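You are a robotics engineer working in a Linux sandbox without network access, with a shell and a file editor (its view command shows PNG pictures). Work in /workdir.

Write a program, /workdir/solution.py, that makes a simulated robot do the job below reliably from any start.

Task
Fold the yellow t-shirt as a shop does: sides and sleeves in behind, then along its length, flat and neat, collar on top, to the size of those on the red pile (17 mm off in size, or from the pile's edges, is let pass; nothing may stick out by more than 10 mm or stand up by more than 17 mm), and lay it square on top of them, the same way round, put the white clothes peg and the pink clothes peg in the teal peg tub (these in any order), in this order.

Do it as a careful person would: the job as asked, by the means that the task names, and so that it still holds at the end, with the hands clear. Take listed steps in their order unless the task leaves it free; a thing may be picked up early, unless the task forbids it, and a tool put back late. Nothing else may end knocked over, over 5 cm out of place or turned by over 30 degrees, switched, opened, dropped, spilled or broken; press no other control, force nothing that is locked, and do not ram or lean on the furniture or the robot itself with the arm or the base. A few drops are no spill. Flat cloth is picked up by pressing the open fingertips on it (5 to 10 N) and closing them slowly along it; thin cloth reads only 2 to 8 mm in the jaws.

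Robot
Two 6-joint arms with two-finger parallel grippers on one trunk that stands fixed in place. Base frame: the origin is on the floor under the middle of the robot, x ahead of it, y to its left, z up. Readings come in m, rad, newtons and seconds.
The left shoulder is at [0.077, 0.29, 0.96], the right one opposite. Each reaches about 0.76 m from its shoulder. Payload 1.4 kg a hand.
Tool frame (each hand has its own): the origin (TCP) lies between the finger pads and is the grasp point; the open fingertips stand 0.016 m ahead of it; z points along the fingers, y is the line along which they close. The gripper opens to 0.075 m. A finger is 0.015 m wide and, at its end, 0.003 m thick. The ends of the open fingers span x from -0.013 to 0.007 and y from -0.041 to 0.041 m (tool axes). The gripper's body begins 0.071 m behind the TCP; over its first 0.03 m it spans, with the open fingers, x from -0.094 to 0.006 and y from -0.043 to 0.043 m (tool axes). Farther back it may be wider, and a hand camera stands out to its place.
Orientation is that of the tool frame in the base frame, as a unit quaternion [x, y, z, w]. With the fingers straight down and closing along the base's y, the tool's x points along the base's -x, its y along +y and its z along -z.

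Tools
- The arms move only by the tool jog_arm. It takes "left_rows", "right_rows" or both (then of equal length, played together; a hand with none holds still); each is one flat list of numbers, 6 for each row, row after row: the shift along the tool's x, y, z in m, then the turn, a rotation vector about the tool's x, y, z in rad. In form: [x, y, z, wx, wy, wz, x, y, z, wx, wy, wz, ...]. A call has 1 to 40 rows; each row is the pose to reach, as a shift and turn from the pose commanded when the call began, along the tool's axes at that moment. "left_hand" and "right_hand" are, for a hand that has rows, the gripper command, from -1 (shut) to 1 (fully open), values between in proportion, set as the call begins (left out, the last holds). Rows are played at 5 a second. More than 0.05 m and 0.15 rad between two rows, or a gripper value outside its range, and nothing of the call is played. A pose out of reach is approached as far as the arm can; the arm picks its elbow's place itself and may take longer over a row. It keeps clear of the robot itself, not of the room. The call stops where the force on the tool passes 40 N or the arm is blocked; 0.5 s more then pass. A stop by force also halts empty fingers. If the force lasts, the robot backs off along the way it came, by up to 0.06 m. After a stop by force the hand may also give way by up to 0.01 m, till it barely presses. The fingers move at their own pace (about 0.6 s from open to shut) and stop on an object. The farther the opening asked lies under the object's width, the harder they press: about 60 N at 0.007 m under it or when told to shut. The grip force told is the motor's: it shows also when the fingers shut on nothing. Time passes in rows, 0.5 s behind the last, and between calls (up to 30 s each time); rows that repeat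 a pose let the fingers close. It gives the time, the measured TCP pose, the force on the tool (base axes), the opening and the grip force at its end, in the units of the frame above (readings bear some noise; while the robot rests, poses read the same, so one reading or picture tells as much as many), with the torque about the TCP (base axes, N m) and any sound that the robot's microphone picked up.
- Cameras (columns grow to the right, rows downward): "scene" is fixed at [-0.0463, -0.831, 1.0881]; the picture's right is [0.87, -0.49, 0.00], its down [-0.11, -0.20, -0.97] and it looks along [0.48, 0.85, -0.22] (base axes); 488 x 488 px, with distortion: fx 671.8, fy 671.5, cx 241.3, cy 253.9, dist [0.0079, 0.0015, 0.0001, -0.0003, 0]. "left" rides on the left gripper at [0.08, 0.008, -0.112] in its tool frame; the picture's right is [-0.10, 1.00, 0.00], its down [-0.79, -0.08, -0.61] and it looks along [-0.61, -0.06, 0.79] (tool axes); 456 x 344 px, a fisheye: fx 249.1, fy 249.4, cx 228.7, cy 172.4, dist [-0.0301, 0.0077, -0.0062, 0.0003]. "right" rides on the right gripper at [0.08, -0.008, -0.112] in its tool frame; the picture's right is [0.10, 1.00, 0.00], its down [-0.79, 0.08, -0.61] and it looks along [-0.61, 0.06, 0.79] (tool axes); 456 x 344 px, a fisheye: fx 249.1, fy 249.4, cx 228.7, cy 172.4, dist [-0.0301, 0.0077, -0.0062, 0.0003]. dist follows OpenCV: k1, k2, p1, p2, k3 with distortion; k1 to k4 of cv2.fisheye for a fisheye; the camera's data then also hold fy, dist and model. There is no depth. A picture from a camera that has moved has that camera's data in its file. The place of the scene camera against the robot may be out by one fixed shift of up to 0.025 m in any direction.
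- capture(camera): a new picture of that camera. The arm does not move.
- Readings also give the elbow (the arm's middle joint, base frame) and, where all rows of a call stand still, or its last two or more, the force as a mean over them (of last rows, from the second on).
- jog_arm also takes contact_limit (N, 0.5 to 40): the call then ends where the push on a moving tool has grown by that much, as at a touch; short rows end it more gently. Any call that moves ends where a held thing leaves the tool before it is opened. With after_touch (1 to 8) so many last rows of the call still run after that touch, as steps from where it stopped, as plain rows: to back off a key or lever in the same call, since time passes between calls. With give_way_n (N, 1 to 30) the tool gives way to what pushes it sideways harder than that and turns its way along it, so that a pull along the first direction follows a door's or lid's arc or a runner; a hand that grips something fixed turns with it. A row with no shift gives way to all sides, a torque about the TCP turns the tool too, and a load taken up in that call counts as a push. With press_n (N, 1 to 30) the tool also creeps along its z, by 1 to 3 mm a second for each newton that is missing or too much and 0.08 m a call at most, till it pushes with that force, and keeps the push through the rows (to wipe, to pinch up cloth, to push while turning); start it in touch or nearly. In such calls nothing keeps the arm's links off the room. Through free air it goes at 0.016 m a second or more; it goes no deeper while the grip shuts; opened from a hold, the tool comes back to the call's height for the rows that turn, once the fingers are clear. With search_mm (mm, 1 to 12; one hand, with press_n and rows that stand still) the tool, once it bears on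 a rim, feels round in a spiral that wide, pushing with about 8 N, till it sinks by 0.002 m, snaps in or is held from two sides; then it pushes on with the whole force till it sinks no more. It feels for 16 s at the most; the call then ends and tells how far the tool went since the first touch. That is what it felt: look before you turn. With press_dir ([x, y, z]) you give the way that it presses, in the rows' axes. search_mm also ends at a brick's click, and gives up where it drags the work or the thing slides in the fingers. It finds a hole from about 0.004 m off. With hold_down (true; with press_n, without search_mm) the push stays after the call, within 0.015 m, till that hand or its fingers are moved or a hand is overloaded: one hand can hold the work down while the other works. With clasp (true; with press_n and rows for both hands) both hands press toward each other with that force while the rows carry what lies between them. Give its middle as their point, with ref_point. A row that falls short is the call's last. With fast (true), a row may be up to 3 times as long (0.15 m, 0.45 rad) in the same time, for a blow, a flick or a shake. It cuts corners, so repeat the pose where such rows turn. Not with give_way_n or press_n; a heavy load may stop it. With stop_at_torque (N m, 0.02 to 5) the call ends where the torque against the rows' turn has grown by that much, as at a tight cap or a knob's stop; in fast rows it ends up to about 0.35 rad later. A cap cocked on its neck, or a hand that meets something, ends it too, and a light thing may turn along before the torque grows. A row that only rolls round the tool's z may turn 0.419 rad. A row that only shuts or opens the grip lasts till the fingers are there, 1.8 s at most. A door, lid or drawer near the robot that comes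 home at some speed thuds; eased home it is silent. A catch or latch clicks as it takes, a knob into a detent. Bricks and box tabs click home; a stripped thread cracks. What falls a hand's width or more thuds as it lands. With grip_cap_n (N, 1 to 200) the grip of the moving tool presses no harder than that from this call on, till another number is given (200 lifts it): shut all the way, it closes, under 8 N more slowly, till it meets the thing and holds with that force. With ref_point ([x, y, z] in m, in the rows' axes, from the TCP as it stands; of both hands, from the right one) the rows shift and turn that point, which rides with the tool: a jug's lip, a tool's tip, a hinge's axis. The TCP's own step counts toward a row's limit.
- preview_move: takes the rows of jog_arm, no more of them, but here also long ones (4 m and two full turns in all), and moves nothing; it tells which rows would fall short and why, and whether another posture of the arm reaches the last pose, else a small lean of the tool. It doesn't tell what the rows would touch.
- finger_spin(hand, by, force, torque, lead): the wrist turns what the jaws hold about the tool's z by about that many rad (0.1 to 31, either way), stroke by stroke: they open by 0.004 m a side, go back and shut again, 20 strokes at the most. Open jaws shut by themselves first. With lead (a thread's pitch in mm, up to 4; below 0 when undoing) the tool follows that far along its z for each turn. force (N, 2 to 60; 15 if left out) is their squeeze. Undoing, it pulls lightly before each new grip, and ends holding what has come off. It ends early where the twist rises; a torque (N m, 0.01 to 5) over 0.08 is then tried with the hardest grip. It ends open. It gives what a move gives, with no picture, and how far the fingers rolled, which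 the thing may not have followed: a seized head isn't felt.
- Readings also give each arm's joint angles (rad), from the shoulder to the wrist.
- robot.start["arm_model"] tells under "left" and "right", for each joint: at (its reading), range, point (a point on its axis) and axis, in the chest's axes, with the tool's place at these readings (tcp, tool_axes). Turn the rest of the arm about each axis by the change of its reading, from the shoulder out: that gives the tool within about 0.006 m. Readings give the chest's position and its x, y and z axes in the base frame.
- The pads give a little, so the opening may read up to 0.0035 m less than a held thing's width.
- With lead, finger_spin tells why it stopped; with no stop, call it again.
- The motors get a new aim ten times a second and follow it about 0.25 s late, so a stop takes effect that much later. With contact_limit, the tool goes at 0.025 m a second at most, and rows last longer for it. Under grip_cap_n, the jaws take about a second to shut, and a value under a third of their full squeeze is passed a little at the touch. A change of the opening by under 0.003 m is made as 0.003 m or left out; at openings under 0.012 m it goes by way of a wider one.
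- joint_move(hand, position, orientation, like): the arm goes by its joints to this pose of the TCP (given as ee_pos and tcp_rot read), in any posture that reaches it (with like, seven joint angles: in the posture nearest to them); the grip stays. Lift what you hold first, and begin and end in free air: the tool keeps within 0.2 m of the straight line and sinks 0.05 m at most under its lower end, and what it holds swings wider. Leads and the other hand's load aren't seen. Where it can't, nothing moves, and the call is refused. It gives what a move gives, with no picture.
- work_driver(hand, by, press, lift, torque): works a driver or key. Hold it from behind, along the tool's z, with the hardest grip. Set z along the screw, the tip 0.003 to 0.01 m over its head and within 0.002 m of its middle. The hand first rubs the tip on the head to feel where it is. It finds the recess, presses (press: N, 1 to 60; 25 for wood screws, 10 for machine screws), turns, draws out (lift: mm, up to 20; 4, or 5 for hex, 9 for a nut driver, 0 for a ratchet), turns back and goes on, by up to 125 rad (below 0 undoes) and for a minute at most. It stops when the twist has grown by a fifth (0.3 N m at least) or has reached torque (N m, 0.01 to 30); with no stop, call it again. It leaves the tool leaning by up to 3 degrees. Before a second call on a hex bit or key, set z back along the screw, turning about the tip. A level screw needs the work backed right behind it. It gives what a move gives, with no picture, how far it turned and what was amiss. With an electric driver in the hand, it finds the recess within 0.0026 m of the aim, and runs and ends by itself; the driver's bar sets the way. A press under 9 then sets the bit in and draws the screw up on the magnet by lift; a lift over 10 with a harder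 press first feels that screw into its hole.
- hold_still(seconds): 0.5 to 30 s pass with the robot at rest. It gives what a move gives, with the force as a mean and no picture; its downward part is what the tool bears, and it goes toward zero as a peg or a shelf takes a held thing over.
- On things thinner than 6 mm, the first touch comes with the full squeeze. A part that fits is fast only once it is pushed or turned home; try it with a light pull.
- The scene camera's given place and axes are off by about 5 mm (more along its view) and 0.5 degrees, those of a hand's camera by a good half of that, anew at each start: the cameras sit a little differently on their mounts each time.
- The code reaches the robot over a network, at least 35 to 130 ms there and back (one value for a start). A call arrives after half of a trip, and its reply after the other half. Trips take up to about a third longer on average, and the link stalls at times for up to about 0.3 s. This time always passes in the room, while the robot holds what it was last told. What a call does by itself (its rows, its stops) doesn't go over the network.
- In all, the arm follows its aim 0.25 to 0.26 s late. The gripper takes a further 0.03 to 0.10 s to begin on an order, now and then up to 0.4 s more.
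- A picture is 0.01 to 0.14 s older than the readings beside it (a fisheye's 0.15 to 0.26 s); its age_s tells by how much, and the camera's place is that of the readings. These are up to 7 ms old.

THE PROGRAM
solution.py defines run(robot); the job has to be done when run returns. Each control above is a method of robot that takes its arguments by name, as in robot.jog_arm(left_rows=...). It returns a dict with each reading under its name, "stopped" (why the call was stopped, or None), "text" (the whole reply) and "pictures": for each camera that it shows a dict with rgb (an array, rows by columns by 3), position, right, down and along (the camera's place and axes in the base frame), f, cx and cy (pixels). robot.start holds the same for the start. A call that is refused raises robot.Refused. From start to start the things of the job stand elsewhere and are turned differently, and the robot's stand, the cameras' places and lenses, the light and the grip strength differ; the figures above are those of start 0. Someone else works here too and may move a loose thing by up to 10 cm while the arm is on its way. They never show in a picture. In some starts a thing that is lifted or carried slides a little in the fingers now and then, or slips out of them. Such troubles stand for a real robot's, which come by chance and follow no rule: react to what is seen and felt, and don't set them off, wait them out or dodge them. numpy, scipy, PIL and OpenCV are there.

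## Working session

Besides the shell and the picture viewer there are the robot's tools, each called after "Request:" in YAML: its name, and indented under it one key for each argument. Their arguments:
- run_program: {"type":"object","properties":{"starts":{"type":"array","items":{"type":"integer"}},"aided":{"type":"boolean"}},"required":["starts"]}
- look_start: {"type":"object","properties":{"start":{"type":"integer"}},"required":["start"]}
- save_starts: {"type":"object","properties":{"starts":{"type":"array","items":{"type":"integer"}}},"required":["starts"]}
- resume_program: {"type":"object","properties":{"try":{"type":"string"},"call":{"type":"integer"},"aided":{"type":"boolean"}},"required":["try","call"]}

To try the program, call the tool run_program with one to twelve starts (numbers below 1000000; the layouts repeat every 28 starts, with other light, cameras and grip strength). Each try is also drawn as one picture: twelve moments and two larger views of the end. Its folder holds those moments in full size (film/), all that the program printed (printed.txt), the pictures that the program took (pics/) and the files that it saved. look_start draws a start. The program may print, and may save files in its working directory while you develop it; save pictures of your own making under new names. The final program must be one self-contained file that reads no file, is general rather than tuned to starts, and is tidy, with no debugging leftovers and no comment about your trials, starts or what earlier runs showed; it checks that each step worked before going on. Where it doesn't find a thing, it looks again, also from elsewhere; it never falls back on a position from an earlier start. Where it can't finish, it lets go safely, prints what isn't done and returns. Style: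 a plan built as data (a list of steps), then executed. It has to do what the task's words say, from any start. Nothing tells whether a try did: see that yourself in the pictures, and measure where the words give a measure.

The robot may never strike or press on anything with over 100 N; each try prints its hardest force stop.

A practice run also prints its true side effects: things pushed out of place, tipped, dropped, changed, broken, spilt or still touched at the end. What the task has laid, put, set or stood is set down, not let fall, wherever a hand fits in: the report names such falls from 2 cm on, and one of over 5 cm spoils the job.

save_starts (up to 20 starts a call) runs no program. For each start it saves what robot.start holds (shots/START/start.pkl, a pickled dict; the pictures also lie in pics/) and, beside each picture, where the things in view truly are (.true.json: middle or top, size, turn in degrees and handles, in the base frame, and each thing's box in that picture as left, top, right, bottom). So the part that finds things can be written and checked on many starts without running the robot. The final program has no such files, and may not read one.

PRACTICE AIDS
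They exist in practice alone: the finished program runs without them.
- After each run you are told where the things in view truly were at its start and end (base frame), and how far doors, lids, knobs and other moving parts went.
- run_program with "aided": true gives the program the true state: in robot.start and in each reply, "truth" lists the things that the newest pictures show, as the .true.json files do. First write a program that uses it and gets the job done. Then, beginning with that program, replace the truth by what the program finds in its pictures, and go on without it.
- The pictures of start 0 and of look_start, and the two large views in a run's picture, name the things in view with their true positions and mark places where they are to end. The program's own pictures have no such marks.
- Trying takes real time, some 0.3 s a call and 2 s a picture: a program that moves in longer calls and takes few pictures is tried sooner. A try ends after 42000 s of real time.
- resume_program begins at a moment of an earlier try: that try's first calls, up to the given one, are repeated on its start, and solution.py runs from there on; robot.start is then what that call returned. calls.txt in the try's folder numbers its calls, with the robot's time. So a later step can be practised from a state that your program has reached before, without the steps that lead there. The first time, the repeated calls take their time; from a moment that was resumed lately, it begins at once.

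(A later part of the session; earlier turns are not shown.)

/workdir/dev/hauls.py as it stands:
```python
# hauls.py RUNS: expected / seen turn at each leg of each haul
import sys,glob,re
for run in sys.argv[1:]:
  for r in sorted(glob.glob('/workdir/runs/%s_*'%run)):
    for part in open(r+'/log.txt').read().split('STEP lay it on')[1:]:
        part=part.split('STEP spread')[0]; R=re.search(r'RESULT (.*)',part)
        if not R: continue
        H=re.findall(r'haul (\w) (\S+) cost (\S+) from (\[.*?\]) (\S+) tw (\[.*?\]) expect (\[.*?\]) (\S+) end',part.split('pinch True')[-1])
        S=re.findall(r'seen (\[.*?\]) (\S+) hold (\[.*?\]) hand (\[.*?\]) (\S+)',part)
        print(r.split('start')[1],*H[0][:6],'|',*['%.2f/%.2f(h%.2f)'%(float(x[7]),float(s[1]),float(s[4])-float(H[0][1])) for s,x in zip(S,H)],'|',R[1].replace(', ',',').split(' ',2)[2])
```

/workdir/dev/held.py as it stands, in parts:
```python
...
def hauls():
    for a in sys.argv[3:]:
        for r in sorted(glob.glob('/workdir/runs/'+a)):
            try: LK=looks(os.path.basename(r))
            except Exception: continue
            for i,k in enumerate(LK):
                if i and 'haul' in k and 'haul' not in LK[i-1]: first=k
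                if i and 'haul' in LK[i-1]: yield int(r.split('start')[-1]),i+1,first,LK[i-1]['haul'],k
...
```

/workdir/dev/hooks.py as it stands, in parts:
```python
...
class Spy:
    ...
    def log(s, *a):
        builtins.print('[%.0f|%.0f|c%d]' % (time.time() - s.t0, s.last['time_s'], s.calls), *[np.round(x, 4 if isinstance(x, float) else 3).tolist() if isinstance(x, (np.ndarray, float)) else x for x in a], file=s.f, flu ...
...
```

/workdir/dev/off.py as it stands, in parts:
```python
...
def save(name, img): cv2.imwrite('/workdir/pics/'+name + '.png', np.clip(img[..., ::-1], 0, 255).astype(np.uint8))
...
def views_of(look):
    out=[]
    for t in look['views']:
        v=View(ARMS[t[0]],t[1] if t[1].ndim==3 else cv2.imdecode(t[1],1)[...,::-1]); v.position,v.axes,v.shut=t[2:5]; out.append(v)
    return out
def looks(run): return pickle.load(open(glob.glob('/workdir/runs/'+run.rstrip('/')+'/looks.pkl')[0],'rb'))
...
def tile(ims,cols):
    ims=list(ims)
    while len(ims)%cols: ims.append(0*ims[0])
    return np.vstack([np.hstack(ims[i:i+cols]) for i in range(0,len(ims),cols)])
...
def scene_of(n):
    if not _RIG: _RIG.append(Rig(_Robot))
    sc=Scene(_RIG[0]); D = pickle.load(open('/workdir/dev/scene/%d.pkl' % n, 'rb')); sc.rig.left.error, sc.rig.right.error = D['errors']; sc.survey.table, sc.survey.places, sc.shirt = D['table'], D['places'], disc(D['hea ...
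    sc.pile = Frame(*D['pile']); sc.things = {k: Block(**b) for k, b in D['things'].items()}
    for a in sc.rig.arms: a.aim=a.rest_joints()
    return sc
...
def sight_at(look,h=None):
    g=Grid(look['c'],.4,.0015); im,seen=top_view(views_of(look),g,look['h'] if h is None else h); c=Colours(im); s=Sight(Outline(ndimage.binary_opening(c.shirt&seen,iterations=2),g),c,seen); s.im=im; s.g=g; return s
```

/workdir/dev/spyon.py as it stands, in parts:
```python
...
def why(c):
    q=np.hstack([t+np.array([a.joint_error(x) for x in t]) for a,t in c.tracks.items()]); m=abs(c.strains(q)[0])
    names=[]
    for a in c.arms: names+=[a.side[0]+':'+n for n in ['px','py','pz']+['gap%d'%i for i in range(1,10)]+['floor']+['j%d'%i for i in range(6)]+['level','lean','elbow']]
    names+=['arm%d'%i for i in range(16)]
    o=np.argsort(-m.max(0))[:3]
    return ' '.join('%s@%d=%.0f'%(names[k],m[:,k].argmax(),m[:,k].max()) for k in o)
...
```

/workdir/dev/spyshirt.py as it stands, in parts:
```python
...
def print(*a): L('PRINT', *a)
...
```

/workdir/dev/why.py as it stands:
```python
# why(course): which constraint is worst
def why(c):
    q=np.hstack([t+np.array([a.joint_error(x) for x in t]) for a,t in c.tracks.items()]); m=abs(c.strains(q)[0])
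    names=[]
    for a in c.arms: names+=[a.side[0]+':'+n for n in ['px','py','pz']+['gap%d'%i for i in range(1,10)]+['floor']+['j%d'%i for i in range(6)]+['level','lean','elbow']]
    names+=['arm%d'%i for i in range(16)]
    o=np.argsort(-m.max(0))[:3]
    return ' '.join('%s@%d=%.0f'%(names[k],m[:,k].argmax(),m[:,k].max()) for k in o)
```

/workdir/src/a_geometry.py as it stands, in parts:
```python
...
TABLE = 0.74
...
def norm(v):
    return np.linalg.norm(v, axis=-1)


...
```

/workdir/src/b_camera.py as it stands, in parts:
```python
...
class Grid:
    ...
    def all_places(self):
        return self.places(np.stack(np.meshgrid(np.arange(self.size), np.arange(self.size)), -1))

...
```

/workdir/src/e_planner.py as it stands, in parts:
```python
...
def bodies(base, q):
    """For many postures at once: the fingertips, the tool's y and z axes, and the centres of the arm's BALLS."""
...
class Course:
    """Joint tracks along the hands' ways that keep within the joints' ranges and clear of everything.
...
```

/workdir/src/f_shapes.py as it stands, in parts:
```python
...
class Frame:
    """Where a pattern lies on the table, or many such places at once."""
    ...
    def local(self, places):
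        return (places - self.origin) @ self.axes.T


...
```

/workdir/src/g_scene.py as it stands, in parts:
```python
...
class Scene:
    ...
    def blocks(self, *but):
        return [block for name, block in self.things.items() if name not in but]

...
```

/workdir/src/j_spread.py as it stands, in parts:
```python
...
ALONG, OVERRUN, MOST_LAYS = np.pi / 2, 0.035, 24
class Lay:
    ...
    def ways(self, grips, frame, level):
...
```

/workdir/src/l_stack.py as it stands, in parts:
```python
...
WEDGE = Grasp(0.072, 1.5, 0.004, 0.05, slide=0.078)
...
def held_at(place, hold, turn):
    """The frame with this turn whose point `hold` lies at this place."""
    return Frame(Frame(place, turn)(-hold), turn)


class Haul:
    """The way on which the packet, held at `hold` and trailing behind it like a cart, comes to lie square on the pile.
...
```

```bash
cd /workdir && sed -i "s/part.split('pinch True')\[-1\]/part.split('pinch True')[1]/" dev/hauls.py && python3 dev/hauls.py 052 053 054 | tail -n +6; grep -n "JOINT_LOW\|JOINT_HIGH" src/a_*.py | head -3
```

```text
202 r -0.09 25.6 [-394, -382] 2.03 [0.0, -0.6] | 0.52/0.53(h0.23) 0.17/0.19(h0.09) 0.06/-0.05(h-0.03) | [3,-1] -0.039 rclf [4,5,1,7] b 7 h 34 40 share 0.64
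203 r -0.09 17.9 [-328, -231] 1.84 [0.0, -0.6] | 0.40/0.47(h0.28) 0.17/0.19(h0.04) 0.06/-0.01(h-0.05) | [1,-4] 0.048 rclf [4,-6,4,2] b 2 h 36 35 share 0.65
207 r -0.09 5.4 [-310, 40] 0.72 [0.0, -0.51] | 0.19/0.26(h0.03) 0.09/0.09(h-0.05) 0.03/0.05(h0.03) | [-5,-4] 0.055 rclf [5,-3,17,7] b 5 h 31 34 share 0.97
208 l -0.35 12.9 [-258, -216] 1.59 [0.0, -0.6] | 0.34/0.31(h0.17) 0.09/0.08(h0.05) 0.03/0.07(h0.06) | [-7,5] 0.073 rclf [-3,7,22,-2] b 13 h 45 42 share 1.32
210 r -0.08 3.7 [-265, 103] 0.44 [0.0, -0.27] | 0.18/0.23(h-0.01) 0.06/0.03(h-0.06) -0.03/-0.10(h0.02) | [4,1] 0.037 rclf [13,-5,7,-7] b 4 h 42 39 share 1.01
212 r -0.14 22.3 [-355, -94] 0.85 [0.0, -0.6] | 0.30/0.42(h-0.24) 0.20/0.29(h-0.30) 0.11/0.25(h-0.36) | [-11,-7] 0.071 rclf [-3,-6,18,13] b 12 h 37 36 share 1.08
213 r -0.33 4.0 [-326, 131] 0.55 [0.0, -0.22] | 0.19/0.31(h0.00) 0.12/0.16(h-0.12) 0.05/0.01(h-0.24) | [4,2] -0.002 rclf [10,-3,3,-2] b 5 h 37 36 share 0.75
215 r -0.1 4.1 [-479, 84] 1.21 [0.0, -0.26] | 0.24/0.35(h0.15) 0.11/0.11(h-0.08) 0.03/-0.07(h-0.04) | [-3,-1] 0.031 rclf [4,3,6,6] b 7 h 42 38 share 1.03
215 r -0.1 4.7 [-459, 82] 1.24 [0.0, -0.28] | 0.30/0.39(h0.22) 0.11/0.15(h-0.02) 0.05/0.07(h-0.19) | [-2,-13] 0.018 rclf [-1,-15,3,12] b 4 h 42 39 share 0.97
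216 r 0.15 4.2 [-383, 77] 1.03 [0.0, -0.35] | 0.24/0.31(h0.18) 0.10/0.13(h0.01) 0.04/0.01(h-0.12) | [-9,-6] 0.061 rclf [-7,-12,18,2] b 4 h 42 39 share 1.04
217 r 0.15 4.3 [-316, 52] 0.99 [0.0, -0.4] | 0.24/0.25(h0.18) 0.08/0.11(h0.09) 0.04/0.04(h-0.02) | [-2,-9] 0.048 rclf [7,-6,12,9] b 9 h 36 36 share 0.73
219 r 0.13 6.8 [-444, -79] 1.46 [0.0, -0.59] | 0.23/0.32(h0.16) 0.12/0.17(h-0.06) 0.06/0.09(h-0.19) | [-7,-6] 0.028 rclf [-8,-2,13,7] b 6 h 42 39 share 1.03
220 r 0.16 20.0 [-385, -262] 1.69 [0.0, -0.6] | 0.46/0.49(h0.24) 0.18/0.18(h0.06) 0.06/-0.01(h0.00) | [10,2] -0.064 rclf [17,6,-5,7] b 5 h 32 35 share 0.98
220 r 0.16 19.3 [-380, -261] 1.69 [0.0, -0.6] | 0.45/0.49(h0.24) 0.18/0.22(h0.05) 0.07/-0.05(h-0.12) | [4,4] 0.008 rclf [8,6,1,-2] b 3 h 32 35 share 0.56
226 l -0.14 11.3 [-243, -199] 0.8 [0.0, -0.6] | -0.09/-0.30(h-0.32) -0.12/0.09(h0.05) 0.10/0.03(h-0.20) | [-7,-13] 0.289 rclf [20,-3,21,30] b 5 h 42 43 share 2.53
101:JOINT_LOW = np.array([-2.4, -1.0, 0.45, -1.49, -1.45, -2.0])
102:JOINT_HIGH = np.array([2.4, 2.0, 2.95, 1.49, 1.45, 2.0])
```

```bash
cd /workdir && cat > /tmp/t.py <<'EOF'
exec(open('/workdir/dev/mock.py').read().split("def to_packet")[0])
_g=Course.guesses; PICK=[None]
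Course.guesses=lambda s,a,w:[g for i,g in enumerate(_g(s,a,w)) if PICK[0] in (None,i)]
for n,a,e,p,t in ((198,0,-.35,(-241,-228),.62),(208,0,-.35,(-258,-216),1.59),(226,0,-.1,(-243,-199),.8),(212,1,-.1,(-355,-94),.85),(213,1,-.35,(-326,131),.55),(215,1,-.1,(-479,84),1.21),(216,1,.15,(-383,77),1.03),(219,1,.15,(-444,-79),1.46),(220,1,.15,(-385,-262),1.69),(200,1,.15,(-385,-152),1.54)):
    sc=scene_of(n); arm=sc.rig.arms[a]; hold=np.array([.066,-.063]); f=held_at(sc.pile(np.array(p)/1000),hold,sc.pile.turn+t)
    h=Haul(sc,arm,f,hold,ALONG+e); out=[]
    for PICK[0] in (0,1):
        c=Course(h.ways(),sc.blocks(),WEDGE); B=bodies(arm.base,c.tracks[arm][-1])[3]; out+=[sc.pile.local(B[5,:2]).round(2).tolist(),round(c.cost),round(c.fault,1),why(c).split()[0],'|']
    print(n,arm.side,e,*out)
EOF
python3 /tmp/t.py; ls runs/054_start226/film runs/054_start226/pics | tail -30 | tr '\n' ' '
```

```text
198 left -0.35 [0.09, -0.2] 558 16.3 l:gap1@15=2 | [-0.06, -0.14] 214 1.9 l:px@8=2 |
208 left -0.35 [0.08, -0.19] 688 16.8 l:gap1@16=2 | [-0.07, -0.13] 553 17.6 l:gap2@70=1 |
226 left -0.1 [0.12, -0.2] 657 16.5 l:gap1@20=2 | [-0.05, -0.15] 235 1.1 l:py@7=1 |
212 right -0.1 [0.12, -0.21] 163 1.1 r:gap1@48=1 | [-0.04, -0.16] 151 1.6 r:gap2@48=1 |
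213 right -0.35 [0.1, -0.2] 126 1.2 r:gap1@46=1 | [-0.06, -0.15] 132 1.0 r:gap2@46=1 |
215 right -0.1 [0.14, -0.2] 159 1.0 r:gap1@60=1 | [-0.03, -0.18] 546 17.4 r:gap2@59=1 |
216 right 0.15 [0.16, -0.17] 135 1.7 r:gap1@51=1 | [-0.01, -0.2] 268 1.5 r:gap2@28=2 |
219 right 0.15 [0.17, -0.18] 167 1.6 r:gap1@62=1 | [0.0, -0.19] 239 1.1 r:gap2@63=1 |
220 right 0.15 [0.15, -0.18] 171 1.0 r:gap1@64=1 | [-0.02, -0.19] 262 1.4 r:gap2@39=1 |
200 right 0.15 [0.15, -0.18] 158 1.3 r:gap1@61=1 | [-0.01, -0.2] 226 1.2 r:gap2@37=1 |
492_left.json 492_left.png 494_left.json 494_left.png 495_scene.json 495_scene.png 499_left.json 499_left.png 511_left.json 511_left.png 513_left.json 513_left.png 515_left.json 515_left.png 528_left.json 528_left.png 530_left.json 530_left.png 532_left.json 532_left.png 534_left.json 534_left.png 547_left.json 547_left.png 549_left.json 549_left.png 551_left.json 551_left.png 553_left.json 553_left.png 
```

```bash
cd /workdir && python3 - <<'EOF'
exec(open('/workdir/dev/off.py').read())
ims=[]
for r,ks in (('054_start226',(18,19,20)),('054_start212',(13,14,15))):
    L=looks(r)
    for k in ks: ims.append(cv2.resize(np.ascontiguousarray(views_of(L[k-1])[0].rgb),None,fx=1.35,fy=1.35,interpolation=cv2.INTER_CUBIC))
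save('tmp',tile(ims,3))
EOF
```

```text
(no output)
```

View /workdir/pics/tmp.png

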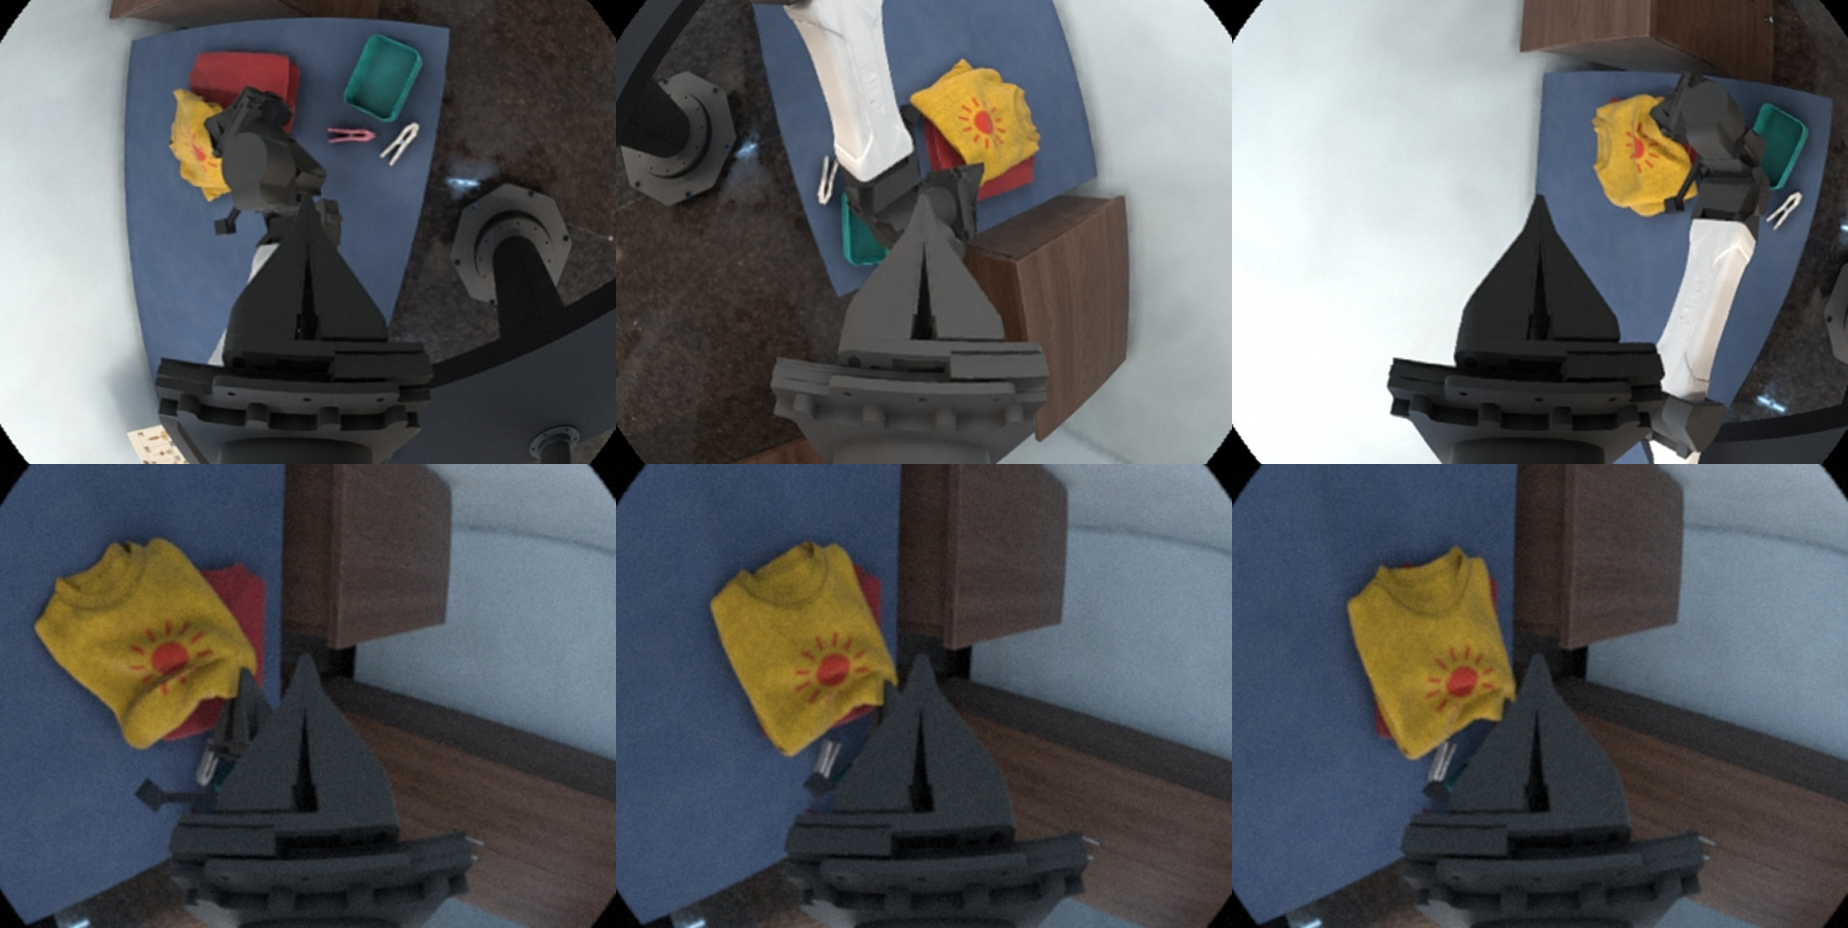

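```bash
cd /workdir && cat > /tmp/t.py <<'EOF'
exec(open('/workdir/dev/mock.py').read().split("def to_packet")[0])
np.set_printoptions(linewidth=200,suppress=True)
_g=Course.guesses; PICK=[0]; GS=[]
def g2(s,a,w):
    G=[g for i,g in enumerate(_g(s,a,w)) if PICK[0] in (None,i)]; GS.append(G[0]); return G
Course.guesses=g2
for n,a,e,p,t in ((226,0,-.1,(-243,-199),.8),):
    sc=scene_of(n); arm=sc.rig.arms[a]; hold=np.array([.066,-.063]); f=held_at(sc.pile(np.array(p)/1000),hold,sc.pile.turn+t)
    h=Haul(sc,arm,f,hold,ALONG+e); c=Course(h.ways(),sc.blocks(),WEDGE); T=c.tracks[arm]; k=abs(np.diff(T,axis=0)).max(1).argmax(); print(k)
    print(np.c_[np.arange(len(T)),T,GS[-1],c.ways[0].places,c.ways[0].closing][[7,13,18,24,*range(k-2,k+4),len(T)-1]].round(2))
EOF
python3 /tmp/t.py; grep -n "^def inverse" -A26 src/a_*.py
```

```text
22
[[ 7.   -0.85  0.86  1.74  1.49 -0.89  1.9  -0.84  1.08  1.41  1.49 -0.82  1.81  0.38  0.19  0.86  7.74]
 [13.   -0.63  1.1   1.63  1.41 -0.84  2.   -0.67  1.19  1.63  1.49 -0.98  1.91  0.39  0.27  0.78  7.74]
 [18.   -0.42  1.19  1.39  1.48 -0.91  2.   -0.46  1.16  1.62  1.31 -1.19  2.    0.44  0.32  0.78  7.71]
 [24.   -0.15  0.87  2.36 -0.99 -1.14 -2.   -0.21  0.92  2.09 -0.23 -1.33 -1.9   0.49  0.38  0.78  7.56]
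 [20.   -0.35  1.17  1.38  1.39 -0.96  2.   -0.38  1.08  1.72  1.03 -1.28  2.    0.46  0.34  0.78  7.66]
 [21.   -0.32  1.09  1.53  1.11 -1.    2.   -0.34  1.02  1.81  0.76 -1.32  2.    0.47  0.35  0.78  7.63]
 [22.   -0.28  0.95  1.78  0.11 -1.19  0.12 -0.3   0.96  1.93  0.42 -1.35  2.    0.48  0.36  0.78  7.6 ]
 [23.   -0.2   0.83  2.35 -0.88 -1.21 -1.87 -0.25  0.92  2.05  0.02 -1.35 -1.9   0.48  0.37  0.78  7.57]
 [24.   -0.15  0.87  2.36 -0.99 -1.14 -2.   -0.21  0.92  2.09 -0.23 -1.33 -1.9   0.49  0.38  0.78  7.56]
 [25.   -0.11  0.87  2.33 -0.99 -1.11 -2.   -0.18  0.93  2.07 -0.28 -1.33 -1.9   0.5   0.4   0.78  7.58]
 [67.   -0.42  1.06  1.37 -0.26 -0.85 -2.   -0.44  1.15  1.46 -0.67 -0.93 -1.88  0.69  0.14  0.82  6.81]]
126:def inverse(base, p, tool):
127-    """Joint angles for a pose; the elbow is straight where it is out of reach."""
128-    wrist = p - tool @ TIP - base
129-    swing = np.arctan2(wrist[1], wrist[0])
130-    m = rot_z(-swing) @ tool
131-    pitch = np.arctan2(m[0, 2], m[2, 2]) % (2 * np.pi)
132-    x = np.hypot(wrist[0], wrist[1]) - SHOULDER - WRIST * np.sin(pitch)
133-    z = wrist[2] - WRIST * np.cos(pitch)
134-    elbow = np.arccos(np.clip((x * x + z * z - UPPER_ARM**2 - FOREARM**2) / (2 * UPPER_ARM * FOREARM), -1, 1))
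135-    lift = np.arctan2(x, z) - np.arctan2(FOREARM * np.sin(elbow), UPPER_ARM + FOREARM * np.cos(elbow))
136-    elbow -= FOREARM_BEND
137-    return np.array([swing, lift, elbow, pitch - lift - elbow,
138-                     np.arcsin(np.clip(-m[1, 2], -1, 1)), np.arctan2(m[1, 0], m[1, 1])])
139-
140-
141-def gravity_load(points, axes, tool):
142-    centres = np.array([(points[1] + points[2]) / 2, (points[2] + points[3]) / 2, points[4] + 0.03 * axes[4],
143-                        points[4], points[4] + 0.08 * tool[:, 2]])
144-    load = np.zeros(6)
145-    for j in range(1, 5):
146-        lever = LINK_MASSES[j - 1:] @ (centres[j - 1:] - points[j])
147-        load[j] = 9.81 * (lever[0] * axes[j][1] - lever[1] * axes[j][0])
148-    return load
149-
150-
151-def tool_frame(facing, lean=0.0, roll=0.0):
152-    """Fingers down, leaning by `lean` toward the direction `facing`; unrolled, they close across it."""
```

```bash
cd /workdir && python3 - <<'EOF'
import glob,re,numpy as np,pickle,os
for r in sorted(glob.glob('runs/05[0-4]_start*')):
    t=open(r+'/log.txt').read(); LK=None
    for part in t.split('STEP lay it on')[1:]:
        part=part.split('STEP spread')[0]
        if 'RESULT' not in part: continue
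        try: LK=LK or pickle.load(open(r+'/looks.pkl','rb'))
        except Exception: continue
        N=[int(n) for n in re.findall(r'\] look (\d+) ',part)]
        a,b=(LK[n-1]['truth'].get('folded red t-shirt') for n in (N[0]-1,N[-1]))
        H=LK[N[0]-2].get('haul'); P=H['places']; k=np.argmax((abs(P)<(.095,.115)).all(1))
        h=re.findall(r'haul (\w) (\S+) cost (\S+) from (\[.*?\]) (\S+) tw (\[.*?\]) expect (\[.*?\]) (\S+) end',part.split('pinch True')[1])[0]
        print(r[5:],h[0],h[2],h[7],'enter',P[k].round(2),'leg end',P[-1].round(2),'moved',(np.subtract(b['centre'],a['centre'])*1000).round(),round(b['yaw']-a['yaw'],1))
EOF
```

```text
050_start176 r 7.9 0.363 enter [-0.08  0.11] leg end [0.03 0.04] moved [0. 0. 0.] 0.0
050_start177 r 9.6 0.307 enter [-0.08  0.11] leg end [0.05 0.02] moved [0. 0. 0.] 0.0
050_start185 r 4.8 0.194 enter [-0.09  0.09] leg end [0.01 0.02] moved [0. 0. 0.] 0.0
050_start189 r 3.6 0.257 enter [-0.08  0.11] leg end [0.03 0.03] moved [0. 0. 0.] 0.0
050_start190 r 12.5 0.458 enter [-0.09  0.08] leg end [0.06 0.04] moved [ -6. -13.   0.] -8.0Traceback (most recent call last):
  File "<stdin>", line 11, in <module>
TypeError: 'NoneType' object is not subscriptable
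```

```bash
cd /workdir && cat > dev/pilemove.py <<'EOF'
import glob,re,numpy as np,pickle,os,sys
for r in sorted(sum((glob.glob('runs/%s_start*'%x) for x in sys.argv[1:]),[])):
    t=open(r+'/log.txt').read(); LK=None
    for part in t.split('STEP lay it on')[1:]:
      try:
        part=part.split('STEP spread')[0]
        if 'RESULT' not in part: continue
        LK=LK or pickle.load(open(r+'/looks.pkl','rb'))
        N=[int(n) for n in re.findall(r'\] look (\d+) ',part)]
        a,b=(LK[n-1]['truth'].get('folded red t-shirt') for n in (N[0]-1,N[-1]))
        H=LK[N[0]-2].get('haul'); P=H['places']; k=np.argmax((abs(P)<(.095,.115)).all(1))
        h=re.findall(r'haul (\w) (\S+) cost (\S+) from (\[.*?\]) (\S+) tw (\[.*?\]) expect (\[.*?\]) (\S+) end',part.split('pinch True')[1])[0]
        print(r[5:],h[0],h[2],h[7],'enter',P[k].round(2),'leg end',P[-1].round(2),'moved',(np.subtract(b['centre'],a['centre'])*1000).round()[:2],round(b['yaw']-a['yaw'],1))
      except Exception: pass
EOF
python3 dev/pilemove.py 051 052 053 054
```

```text
052_start198 l 22.9 0.453 enter [-0.09  0.06] leg end [0.05 0.04] moved [0. 0.] 0.0
052_start199 r 5.5 0.184 enter [-0.08  0.11] leg end [0.02 0.01] moved [0. 0.] 0.0
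052_start200 r 12.6 0.36 enter [-0.09  0.11] leg end [0.05 0.02] moved [-1.  0.] 0.0
052_start200 r 12.6 0.365 enter [-0.09  0.11] leg end [0.06 0.02] moved [0. 0.] 0.0
052_start202 r 23.4 0.494 enter [-0.09  0.05] leg end [0.05 0.03] moved [-18.  -9.] -16.0
052_start202 r 25.6 0.518 enter [-0.09  0.06] leg end [0.06 0.03] moved [-2. -2.] -3.0
052_start203 r 17.9 0.397 enter [-0.09  0.11] leg end [0.06 0.02] moved [0. 0.] 0.0
052_start207 r 5.4 0.189 enter [-0.08  0.08] leg end [0.02 0.01] moved [0. 0.] 0.0
052_start208 l 12.9 0.335 enter [-0.08  0.1 ] leg end [0.03 0.03] moved [0. 0.] 0.0
052_start210 r 3.7 0.178 enter [-0.08  0.1 ] leg end [0.01 0.02] moved [0. 0.] 0.0
054_start212 r 22.3 0.301 enter [-0.09  0.01] leg end [-0.01  0.  ] moved [0. 0.] 0.0
054_start213 r 4.0 0.188 enter [-0.09  0.09] leg end [0.01 0.02] moved [0. 0.] 0.0
054_start215 r 4.1 0.241 enter [-0.09  0.11] leg end [0.01 0.03] moved [0. 0.] 0.0
054_start215 r 4.7 0.296 enter [-0.07  0.11] leg end [0.02 0.04] moved [0. 0.] 0.0
054_start216 r 4.2 0.239 enter [-0.08  0.11] leg end [0.03 0.03] moved [ 0. -1.] 0.0
054_start217 r 4.3 0.24 enter [-0.08  0.11] leg end [0.03 0.02] moved [ 0. -1.] 0.0
054_start219 r 6.8 0.226 enter [-0.08  0.11] leg end [0.03 0.01] moved [0. 0.] 0.0
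054_start220 r 20.0 0.463 enter [-0.08  0.06] leg end [0.07 0.03] moved [0. 0.] 0.0
054_start220 r 19.3 0.45 enter [-0.09  0.06] leg end [0.07 0.02] moved [0. 0.] -1.0
054_start226 l 11.3 -0.093 enter [-0.07  0.11] leg end [-0.02 -0.03] moved [0. 0.] 0.0
```

```bash
cd /workdir && cat > dev/holds.py <<'EOF'
import glob,re,numpy as np,sys
A=[]
for r in sorted(sum((glob.glob('runs/%s_start*'%x) for x in sys.argv[1:]),[])):
    for part in open(r+'/log.txt').read().split('STEP lay it on')[1:]:
        part=part.split('STEP spread')[0]; R=re.search(r'RESULT (\[.*?\]) (\[.*?\]) (\[.*?\]) (\S+) rclf (\[.*?\])',part)
        if not R: continue
        H=re.findall(r'haul (\w) (\S+) cost (\S+) from (\[.*?\]) (\S+) tw (\[.*?\]) expect (\[.*?\]) (\S+) end (\[.*?\]) (\S+)',part.split('pinch True')[1])
        S=re.findall(r'seen (\[.*?\]) (\S+) hold (\[.*?\]) hand (\[.*?\]) (\S+)',part)
        size0=np.array(eval(re.findall(r'packet (\[.*?\])',part.split('pinch True')[0])[-1]))*1000
        size,c,t=np.array(eval(R[1])),np.array(eval(R[3])),float(R[4]); end=np.array(eval(H[-1][8])); M=np.array([[np.cos(t),np.sin(t)],[-np.sin(t),np.cos(t)]])
        true=M@(end-c); seen=np.array(eval(S[-1][2])) if S else 0*end; nom=np.array(eval(S[0][2])) if S else 0*end
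        print(r[5:],H[0][0],H[0][1],'size',size0.round(),size,'hold nom',nom,'seen',seen,'true',true.round(),'turn plan',H[-1][9],'got',t,'hand',S and round(float(S[-1][4])-float(H[0][1]),2),H[-1][5])
        if abs(t)<.2: A.append([*(true-nom),*(true-seen),*true,t,t-float(H[-1][9])])
print(np.mean(A,0).round(3),np.std(A,0).round(3))
EOF
python3 dev/holds.py 052 053 054
```

```text
052_start198 l -0.33 size [201. 214.] [198 229] hold nom [ 77 -71] seen [ 65 -80] true [ 65. -84.] turn plan -0.011 got 0.035 hand -0.03 [-0.12, 0.07]
052_start199 r -0.09 size [193. 237.] [196 232] hold nom [ 75 -76] seen [ 86 -88] true [ 83. -90.] turn plan 0.012 got 0.039 hand -0.34 [-0.27, -0.28]
052_start200 r 0.15 size [180. 233.] [176 225] hold nom [ 72 -75] seen [ 69 -88] true [ 75. -82.] turn plan 0.0 got -0.001 hand 0.03 [-0.04, 0.03]
052_start200 r 0.17 size [176. 231.] [176 239] hold nom [ 71 -75] seen [ 59 -87] true [ 61. -81.] turn plan 0.008 got -0.023 hand 0.06 [-0.09, -0.1]
052_start202 r -0.6 size [188. 221.] [181 229] hold nom [ 74 -73] seen [ 72 -82] true [ 65. -81.] turn plan -0.014 got -0.033 hand -0.13 [-0.1, 0.11]
052_start202 r -0.09 size [187. 232.] [186 232] hold nom [ 74 -75] seen [ 77 -81] true [ 76. -78.] turn plan -0.018 got -0.039 hand -0.03 [0.06, 0.31]
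052_start203 r -0.09 size [192. 236.] [189 224] hold nom [ 75 -76] seen [ 78 -83] true [ 72. -82.] turn plan -0.027 got 0.048 hand -0.05 [0.04, 0.26]
052_start207 r -0.09 size [201. 239.] [198 229] hold nom [ 77 -77] seen [ 89 -89] true [ 85. -91.] turn plan 0.006 got 0.055 hand 0.03 [0.02, -0.12]
052_start208 l -0.35 size [187. 237.] [178 230] hold nom [ 74 -76] seen [ 68 -88] true [ 66. -97.] turn plan -0.004 got 0.073 hand 0.06 [-0.05, 0.06]
052_start210 r -0.08 size [199. 222.] [200 214] hold nom [ 77 -73] seen [ 84 -74] true [ 73. -79.] turn plan -0.051 got 0.037 hand 0.02 [0.12, 0.07]
054_start212 r -0.14 size [189. 235.] [186 227] hold nom [ 75 -76] seen [ 71 -88] true [ 71. -93.] turn plan 0.014 got 0.071 hand -0.36 [-0.43, -0.5]
054_start213 r -0.33 size [198. 226.] [194 218] hold nom [ 77 -74] seen [ 72 -86] true [ 67. -87.] turn plan -0.027 got -0.002 hand -0.24 [-0.12, 0.29]
054_start215 r -0.1 size [186. 242.] [188 229] hold nom [ 74 -78] seen [ 75 -79] true [ 76. -80.] turn plan -0.029 got 0.031 hand -0.04 [0.14, 0.27]
054_start215 r -0.1 size [187. 213.] [185 221] hold nom [ 74 -71] seen [ 71 -83] true [ 70. -69.] turn plan -0.007 got 0.018 hand -0.19 [-0.14, 0.07]
054_start216 r 0.15 size [193. 220.] [191 216] hold nom [ 76 -72] seen [ 80 -71] true [ 81. -70.] turn plan 0.004 got 0.061 hand -0.12 [-0.05, -0.04]
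054_start217 r 0.15 size [187. 231.] [187 227] hold nom [ 74 -75] seen [ 80 -82] true [ 74. -77.] turn plan 0.004 got 0.048 hand -0.02 [-0.04, -0.04]
054_start219 r 0.13 size [186. 235.] [187 229] hold nom [ 74 -76] seen [ 78 -88] true [ 80. -84.] turn plan 0.007 got 0.028 hand -0.19 [-0.16, -0.13]
054_start220 r 0.16 size [197. 221.] [195 230] hold nom [ 77 -73] seen [ 74 -76] true [ 69. -73.] turn plan -0.043 got -0.064 hand 0.0 [0.05, 0.23]
054_start220 r 0.16 size [196. 233.] [194 230] hold nom [ 76 -75] seen [ 80 -75] true [ 76. -78.] turn plan -0.05 got 0.008 hand -0.12 [0.0, 0.15]
054_start226 l -0.14 size [205. 240.] [210 224] hold nom [ 78 -77] seen [ 86 -65] true [ 71. -76.] turn plan 0.024 got 0.289 hand -0.2 [-0.25, -0.22]
[-2.0470e+00 -7.2880e+00 -2.3100e+00  6.5900e-01  7.2848e+01 -8.1867e+01
  2.1000e-02  3.2000e-02] [6.215 6.393 3.811 5.093 6.38  7.268 0.038 0.035]
```

```bash
cd /workdir && grep -n "\.part(" src/*.py | grep -v course; cat > dev/fithaul.py <<'EOF'
import glob,re,numpy as np,pickle,sys
from scipy.optimize import least_squares
D=[]
for r in sorted(sum((glob.glob('runs/%s_start*'%x) for x in sys.argv[1:]),[])):
    t=open(r+'/log.txt').read(); LK=None
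    for part in t.split('STEP lay it on')[1:]:
      try:
        part=part.split('STEP spread')[0]; R=re.search(r'RESULT (?:\[.*?\] )+?(-?\d\S*) ',part)
        if not R: continue
        LK=LK or pickle.load(open(r+'/looks.pkl','rb')); N=[int(n) for n in re.findall(r'\] look (\d+) ',part)]
        legs=[LK[n-1]['haul'] for n in [N[0]-1]+N if 'haul' in LK[n-1]]
        H=re.findall(r'haul (\w) (\S+) cost (\S+) from (\[.*?\]) (\S+) tw (\[.*?\]) expect (\[.*?\]) (\S+) end',part.split('pinch True')[1]); S=re.findall(r'seen (\[.*?\]) (\S+) hold',part)
        if len(legs)!=4 or len(S)!=3: continue
        raw=[float(h[7])+(float(s[1])-float(h[7]))/.6+.05 if abs(float(s[1])-float(h[7]))>.0015 else np.nan for s,h in zip(S[:2],H)]+[float(S[2][1])+.04,float(R[1])]
        if '226' in r: raw[0]=raw[2]=np.nan
        D.append((r[5:],legs,np.array(raw)))
      except Exception as e: print(r,repr(e))
def sim(p,legs):
    L0,L1,g0,g1,g2,T0,T1,el,cub=p[:9]; t=legs[0]['turn']; e=legs[0]['entry']; t=(t+np.pi)%(2*np.pi)-np.pi; out=[]
    for k,l in enumerate(legs):
        P=l['places']; d=np.diff(P,axis=0); gap=np.minimum.accumulate(np.linalg.norm(np.maximum(abs(P)-(.095,.115),0),axis=1)); up=np.interp(gap,(.05,.11),(1,0))
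        for s,a,pt,u in zip(np.hypot(*d.T),np.arctan2(d[:,1],d[:,0]),l['point'][1:],up[1:]):
            tw=(pt-e-t+np.pi)%(2*np.pi)-np.pi; f=tw/(1+cub*abs(tw))
            t+=s*(np.sin(a-t-(T0*(1-u)+T1*u))/(L0*(1-u)+L1*u)+(g2 if k>1 else g0*(1-u)+g1*u)*f)
        out.append(t+el*tw*(k<3)+p[13]*tw*(k==3))
    return np.array(out)+p[9:13]
p0=np.array([.2,.2,6,6,6,-.8,-.8,0,0,.05,.05,.04,0,0]); sd=np.array([.05,.05,3,4,5,.15,.15,.3,1,.05,.05,.03,.02,.3])
def res(p): return np.nan_to_num(np.array([sim(p,l)-y for n,l,y in D]))
f=least_squares(lambda p:np.r_[(res(p)/[.06,.06,.05,.035]).ravel(),(p-p0)/sd],p0,loss='soft_l1',f_scale=2)
np.set_printoptions(suppress=True,linewidth=200)
print(len(D),f.x.round(3)); print('before',res(p0).mean(0).round(3),res(p0).std(0).round(3),'after',res(f.x).std(0).round(3))
for (n,l,y),a,b in zip(D,res(p0),res(f.x)): print(n,y.round(2),a.round(2),b.round(2))
EOF
python3 dev/fithaul.py 052 053 054
```

```text
20 [ 0.196  0.192  5.844  8.889 -0.768 -0.817 -1.001 -0.206  0.602  0.084  0.092  0.002  0.006 -0.053]
before [-0.127 -0.123 -0.086 -0.123] [0.082 0.075 0.089 0.081] after [0.071 0.059 0.057 0.041]
052_start198 [ nan  nan 0.12 0.04] [ 0.    0.   -0.08 -0.12] [ 0.    0.   -0.05 -0.05]
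052_start199 [0.47 0.28 0.15 0.04] [-0.28 -0.25 -0.23 -0.22] [-0.16 -0.1  -0.05 -0.02]
052_start200 [ 0.43  0.19  0.13 -0.  ] [-0.07 -0.07 -0.1  -0.09] [ 0.04  0.04 -0.06 -0.01]
052_start200 [ 0.4   0.2   0.19 -0.02] [-0.03 -0.05 -0.15 -0.09] [ 0.08  0.05 -0.1  -0.01]
052_start202 [ 0.64  0.32  0.1  -0.03] [-0.15 -0.18 -0.12 -0.09] [ 0.01 -0.04  0.01  0.02]
052_start202 [ 0.58  0.26 -0.01 -0.04] [-0.07 -0.11  0.03  0.03] [0.08 0.   0.1  0.07]
052_start203 [0.57 0.25 0.03 0.05] [-0.19 -0.15 -0.06 -0.14] [-0.07 -0.03  0.02 -0.06]
052_start207 [0.35 0.13 0.09 0.06] [-0.14 -0.07 -0.09 -0.12] [-0.01  0.07 -0.01  0.  ]
052_start208 [0.34 0.13 0.11 0.07] [-0.01 -0.02 -0.06 -0.13] [ 0.12  0.09 -0.02 -0.05]
052_start210 [ 0.31  0.05 -0.06  0.04] [-0.11 -0.    0.05 -0.06] [0.02 0.13 0.1  0.05]
054_start212 [0.55 0.4  0.29 0.07] [-0.22 -0.25 -0.33 -0.35] [ 0.01 -0.06 -0.05 -0.06]
054_start213 [ 0.44  0.24  0.06 -0.  ] [-0.23 -0.18 -0.11 -0.14] [-0.09 -0.04  0.04 -0.02]
054_start215 [ 0.48  0.15 -0.03  0.03] [-0.23 -0.11 -0.01 -0.09] [-0.11  0.02  0.07 -0.01]
054_start215 [0.51 0.23 0.11 0.02] [-0.2  -0.18 -0.16 -0.17] [-0.08 -0.06 -0.03 -0.04]
054_start216 [0.4  0.21 0.05 0.06] [-0.15 -0.15 -0.08 -0.14] [-0.03 -0.03  0.04 -0.  ]
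054_start217 [0.31 0.18 0.08 0.05] [-0.05 -0.08 -0.06 -0.1 ] [0.06 0.03 0.03 0.02]
054_start219 [0.43 0.25 0.13 0.03] [-0.19 -0.18 -0.17 -0.17] [-0.08 -0.04 -0.03 -0.01]
054_start220 [ 0.56  0.24  0.03 -0.06] [-0.1  -0.09 -0.01  0.  ] [0.04 0.03 0.05 0.07]
054_start220 [ 0.57  0.29 -0.01  0.01] [-0.12 -0.15  0.01 -0.06] [ 0.03 -0.03  0.11  0.05]
054_start226 [ nan 0.28  nan 0.29] [ 0.   -0.21  0.   -0.23] [ 0.   -0.09  0.    0.07]
```

```bash
cd /workdir && cat > /tmp/t.py <<'EOF'
import sys; sys.argv=['','052','053','054']
exec(open('/workdir/dev/fithaul.py').read().split('f=least_squares')[0])
np.set_printoptions(suppress=True,linewidth=200)
def fit(name,mk,x0,s):
    x0=np.r_[x0,.05,.05,.04]; s=np.r_[s,.06,.06,.03]; P=lambda x:np.r_[mk(*x[:-3]),x[-3:],0,0]
    f=least_squares(lambda x:np.r_[(res(P(x))/[.07,.06,.055,.035]).ravel(),(x-x0)/s],x0,loss='soft_l1',f_scale=2); R=res(P(f.x))
    print(name,f.x.round(3),round(f.cost,1),R.std(0).round(3),'corr with final',np.corrcoef(R.T)[3,:3].round(2))
fit('one',lambda L,g,T:[L,L,g,g,g,T,T,0,0],[.2,6,-.8],[.06,4,.2])
fit('g2',lambda L,g,T,g2:[L,L,g,g,g2,T,T,0,0],[.2,6,-.8,3],[.06,4,.2,4])
fit('T2',lambda L,g,T,T1,g2:[L,L,g,g,g2,T,T1,0,0],[.2,6,-.8,-.8,3],[.06,4,.2,.2,4])
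fit('T2 one g',lambda L,g,T,T1:[L,L,g,g,g,T,T1,0,0],[.2,6,-.8,-.8],[.06,4,.2,.2])
fit('g1',lambda L,g,g1,T:[L,L,g,g1,g1,T,T,0,0],[.2,6,6,-.8],[.06,4,4,.2])
EOF
python3 /tmp/t.py
```

```text
one [ 0.156  4.136 -1.047  0.021  0.046  0.01 ] 58.9 [0.075 0.06  0.073 0.063] corr with final [0.29 0.45 0.86]
g2 [ 0.181  5.553 -0.972 -1.239  0.101  0.106  0.023] 45.4 [0.069 0.064 0.064 0.043] corr with final [0.21 0.12 0.68]
T2 [ 0.181  5.536 -0.872 -0.971 -1.273  0.103  0.107  0.023] 45.6 [0.069 0.064 0.064 0.043] corr with final [0.21 0.11 0.68]
T2 one g [ 0.156  4.119 -0.831 -1.052  0.026  0.048  0.01 ] 59.1 [0.075 0.06  0.073 0.063] corr with final [0.31 0.45 0.86]
g1 [ 0.156  5.288  4.127 -1.049  0.024  0.047  0.01 ] 59.0 [0.074 0.06  0.073 0.063] corr with final [0.3  0.45 0.86]
```

```bash
cd /workdir && cat > dev/cachehaul.py <<'EOF'
# cachehaul.py RUNS -> /tmp/hauls.pkl: masks in the pile's frame
exec(open('/workdir/dev/off.py').read())
import re
OUT=[]
for r in sorted(sum((glob.glob('runs/%s_start*'%x) for x in sys.argv[1:]),[])):
    t=open(r+'/log.txt').read(); LK=None
    for part in t.split('STEP lay it on')[1:]:
        part=part.split('STEP spread')[0]; R=re.search(r'RESULT (\[.*?\]) (\[.*?\]) (\[.*?\]) (\S+) rclf (\[.*?\])',part)
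        if not R: continue
        LK=LK or pickle.load(open(r+'/looks.pkl','rb')); N=[int(n) for n in re.findall(r'\] look (\d+) ',part)]
        legs=[LK[n-1]['haul'] for n in [N[0]-1]+N if 'haul' in LK[n-1]]; P=Frame(*legs[-1]['pile']); S=[]
        for n in N:
            s=sight_at(LK[n-1]); S.append(dict(cells=P.local(s.g.all_places()[::2,::2][s.outline.mask[::2,::2]>0]),rim=P.local(s.outline.points),cam=np.r_[P.local(views_of(LK[n-1])[0].position[:2]),views_of(LK[n-1])[0].position[2]-TABLE]))
        OUT.append(dict(name=r[5:],legs=legs,S=S,size=eval(R[1]),c=np.array(eval(R[3]))/1000,t=float(R[4]),rclf=eval(R[5])))
pickle.dump(OUT,open('/tmp/hauls.pkl','wb'))
EOF
python3 dev/cachehaul.py 052 053 054; cat > /tmp/t.py <<'EOF'
import sys; sys.argv=['']
exec(open('/workdir/dev/fithaul.py').read().split('def res')[0])
np.set_printoptions(suppress=True,linewidth=200)
H=[h for h in pickle.load(open('/tmp/hauls.pkl','rb')) if len(h['legs'])==4]
p=np.array([.18,.18,5.5,5.5,0,-.97,-.97,0,0,0,0,0,0,0])
for lo,hi in ((.1,.3),(.15,.3),(.18,.3)):
    A=[];B=[]
    for h in H:
        m=sim(p,h['legs']); ph=[]; far=[]
        for l,s in zip(h['legs'],h['S']):
            d=s['cells']-l['places'][-1]; r=np.hypot(*d.T); q=d[(r>lo)&(r<hi)].mean(0); ph.append(np.arctan2(q[1],q[0])); far.append(np.sort(r)[-1200])
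        e=h['c']+(-.03,.05)@np.array([[np.cos(h['t']),np.sin(h['t'])],[-np.sin(h['t']),np.cos(h['t'])]])-h['legs'][-1]['places'][-1]
        A.append(np.r_[ph-m,h['t']-m[3],np.arctan2(e[1],e[0])-m[3]]); B.append(np.r_[far,np.hypot(*e)])
        if lo==.15: print(h['name'],A[-1].round(2),(B[-1]*1000).round(),h['S'][0]['cam'].round(2),h['S'][1]['cam'].round(2))
    ok=[i for i,h in enumerate(H) if h['name'][-3:] not in ('198','226','208')]; A=np.array(A)[ok]; B=np.array(B)[ok]
    print(lo,hi,A.mean(0).round(3),A.std(0).round(3)); print(np.corrcoef(A.T)[3:].round(2)); print('far',B.mean(0).round(4),B.std(0).round(4),np.corrcoef(B.T)[-1].round(2))
EOF
python3 /tmp/t.py 2>&1 | grep -v Warn
```

```text
  d=s['cells']-l['places'][-1]; r=np.hypot(*d.T); q=d[(r>lo)&(r<hi)].mean(0); ph.append(np.arctan2(q[1],q[0])); far.append(np.sort(r)[-1200])
  ret = um.true_divide(
0.1 0.3 [2.434 2.391 2.337 2.314 0.007 2.249] [0.076 0.055 0.051 0.056 0.046 0.049]
[[0.55 0.65 0.79 1.   0.37 0.88]
 [0.46 0.39 0.35 0.37 1.   0.73]
 [0.69 0.68 0.73 0.88 0.73 1.  ]]
far [0.1429 0.1573 0.1639 0.1629 0.1671] [0.011  0.0105 0.008  0.0078 0.0069] [0.5  0.59 0.9  0.95 1.  ]
052_start198 [-3.58  2.47  2.26  2.21  0.05  2.24] [118. 133. 149. 168. 165.] [-0.25 -0.47  0.31] [-0.23 -0.5   0.36]
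052_start199 [2.49 2.47 2.39 2.32 0.04 2.29] [162. 174. 181. 180. 180.] [-0.34 -0.01  0.41] [-0.34 -0.01  0.41]
052_start200 [2.47 2.36 2.28 2.27 0.03 2.27] [127. 137. 160. 162. 169.] [-0.21 -0.04  0.36] [-0.21 -0.04  0.36]
052_start200 [2.33 2.22 2.18 2.14 0.04 2.22] [124. 134. 153. 158. 159.] [-0.21 -0.04  0.36] [-0.21 -0.04  0.36]
052_start202 [ 2.46  2.43  2.36  2.13 -0.02  2.18] [156. 156. 154. 155. 162.] [-0.28 -0.21  0.4 ] [-0.28 -0.21  0.4 ]
052_start202 [ 2.53  2.46  2.28  2.22 -0.07  2.19] [137. 145. 158. 163. 166.] [-0.23 -0.27  0.41] [-0.23 -0.27  0.41]
052_start203 [2.48 2.41 2.35 2.27 0.06 2.3 ] [143. 156. 160. 163. 167.] [-0.2  -0.08  0.36] [-0.17 -0.1   0.4 ]
052_start207 [ 2.32  2.4   2.37  2.34 -0.    2.26] [160. 171. 178. 179. 182.] [-0.23  0.13  0.38] [-0.19 -0.    0.34]
052_start208 [2.4  2.3  2.23 2.17 0.06 2.21] [114. 151. 161. 170. 175.] [-0.08 -0.24  0.47] [ 0.01 -0.03  0.36]
052_start210 [ 2.26  2.3   2.31  2.28 -0.05  2.19] [137. 162. 166. 161. 165.] [-0.17  0.12  0.38] [-0.15  0.08  0.34]
054_start212 [2.35 2.4  2.31 2.25 0.08 2.27] [138. 168. 174. 166. 175.] [-0.23  0.09  0.39] [-0.23  0.09  0.39]
054_start213 [2.32 2.28 2.21 2.21 0.02 2.2 ] [144. 162. 166. 162. 168.] [-0.22  0.07  0.39] [-0.2   0.03  0.34]
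054_start215 [2.32 2.34 2.25 2.26 0.   2.25] [140. 157. 164. 162. 168.] [-0.29  0.07  0.35] [-0.27  0.04  0.4 ]
054_start215 [2.51 2.41 2.33 2.35 0.06 2.32] [133. 153. 159. 148. 156.] [-0.27  0.03  0.41] [-0.27  0.03  0.41]
054_start216 [2.52 2.47 2.42 2.44 0.02 2.34] [137. 154. 158. 158. 163.] [-0.21  0.1   0.39] [-0.19 -0.07  0.43]
054_start217 [ 2.52  2.39  2.34  2.28 -0.01  2.26] [134. 155. 166. 160. 164.] [-0.19 -0.05  0.37] [-0.21  0.01  0.4 ]
054_start219 [2.48 2.41 2.33 2.29 0.03 2.29] [152. 164. 171. 170. 173.] [-0.28 -0.01  0.36] [-0.26 -0.03  0.41]
054_start220 [ 2.42  2.34  2.3   2.24 -0.07  2.17] [151. 161. 153. 156. 158.] [-0.24 -0.14  0.36] [-0.24 -0.14  0.36]
054_start220 [ 2.49  2.38  2.3   2.26 -0.04  2.23] [155. 166. 163. 166. 166.] [-0.25 -0.14  0.36] [-0.25 -0.14  0.36]
054_start226 [ 2.37  2.28  2.26  2.3  -0.01  2.24] [ 92. 146. 153. 159. 162.] [ 0.02 -0.38  0.48] [-0.03 -0.39  0.51]
0.15 0.3 [2.428 2.381 2.312 2.266 0.007 2.249] [0.087 0.067 0.061 0.073 0.046 0.049]
[[0.29 0.5  0.67 1.   0.21 0.77]
 [0.01 0.05 0.07 0.21 1.   0.73]
 [0.38 0.43 0.5  0.77 0.73 1.  ]]
far [0.1429 0.1573 0.1639 0.1629 0.1671] [0.011  0.0105 0.008  0.0078 0.0069] [0.5  0.59 0.9  0.95 1.  ]
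0.18 0.3 [2.408 2.391 2.309 2.24  0.007 2.249] [0.066 0.044 0.054 0.074 0.046 0.049]
[[0.15 0.4  0.59 1.   0.37 0.8 ]
 [0.25 0.09 0.02 0.37 1.   0.73]
 [0.4  0.51 0.46 0.8  0.73 1.  ]]
far [0.1429 0.1573 0.1639 0.1629 0.1671] [0.011  0.0105 0.008  0.0078 0.0069] [0.5  0.59 0.9  0.95 1.  ]
```

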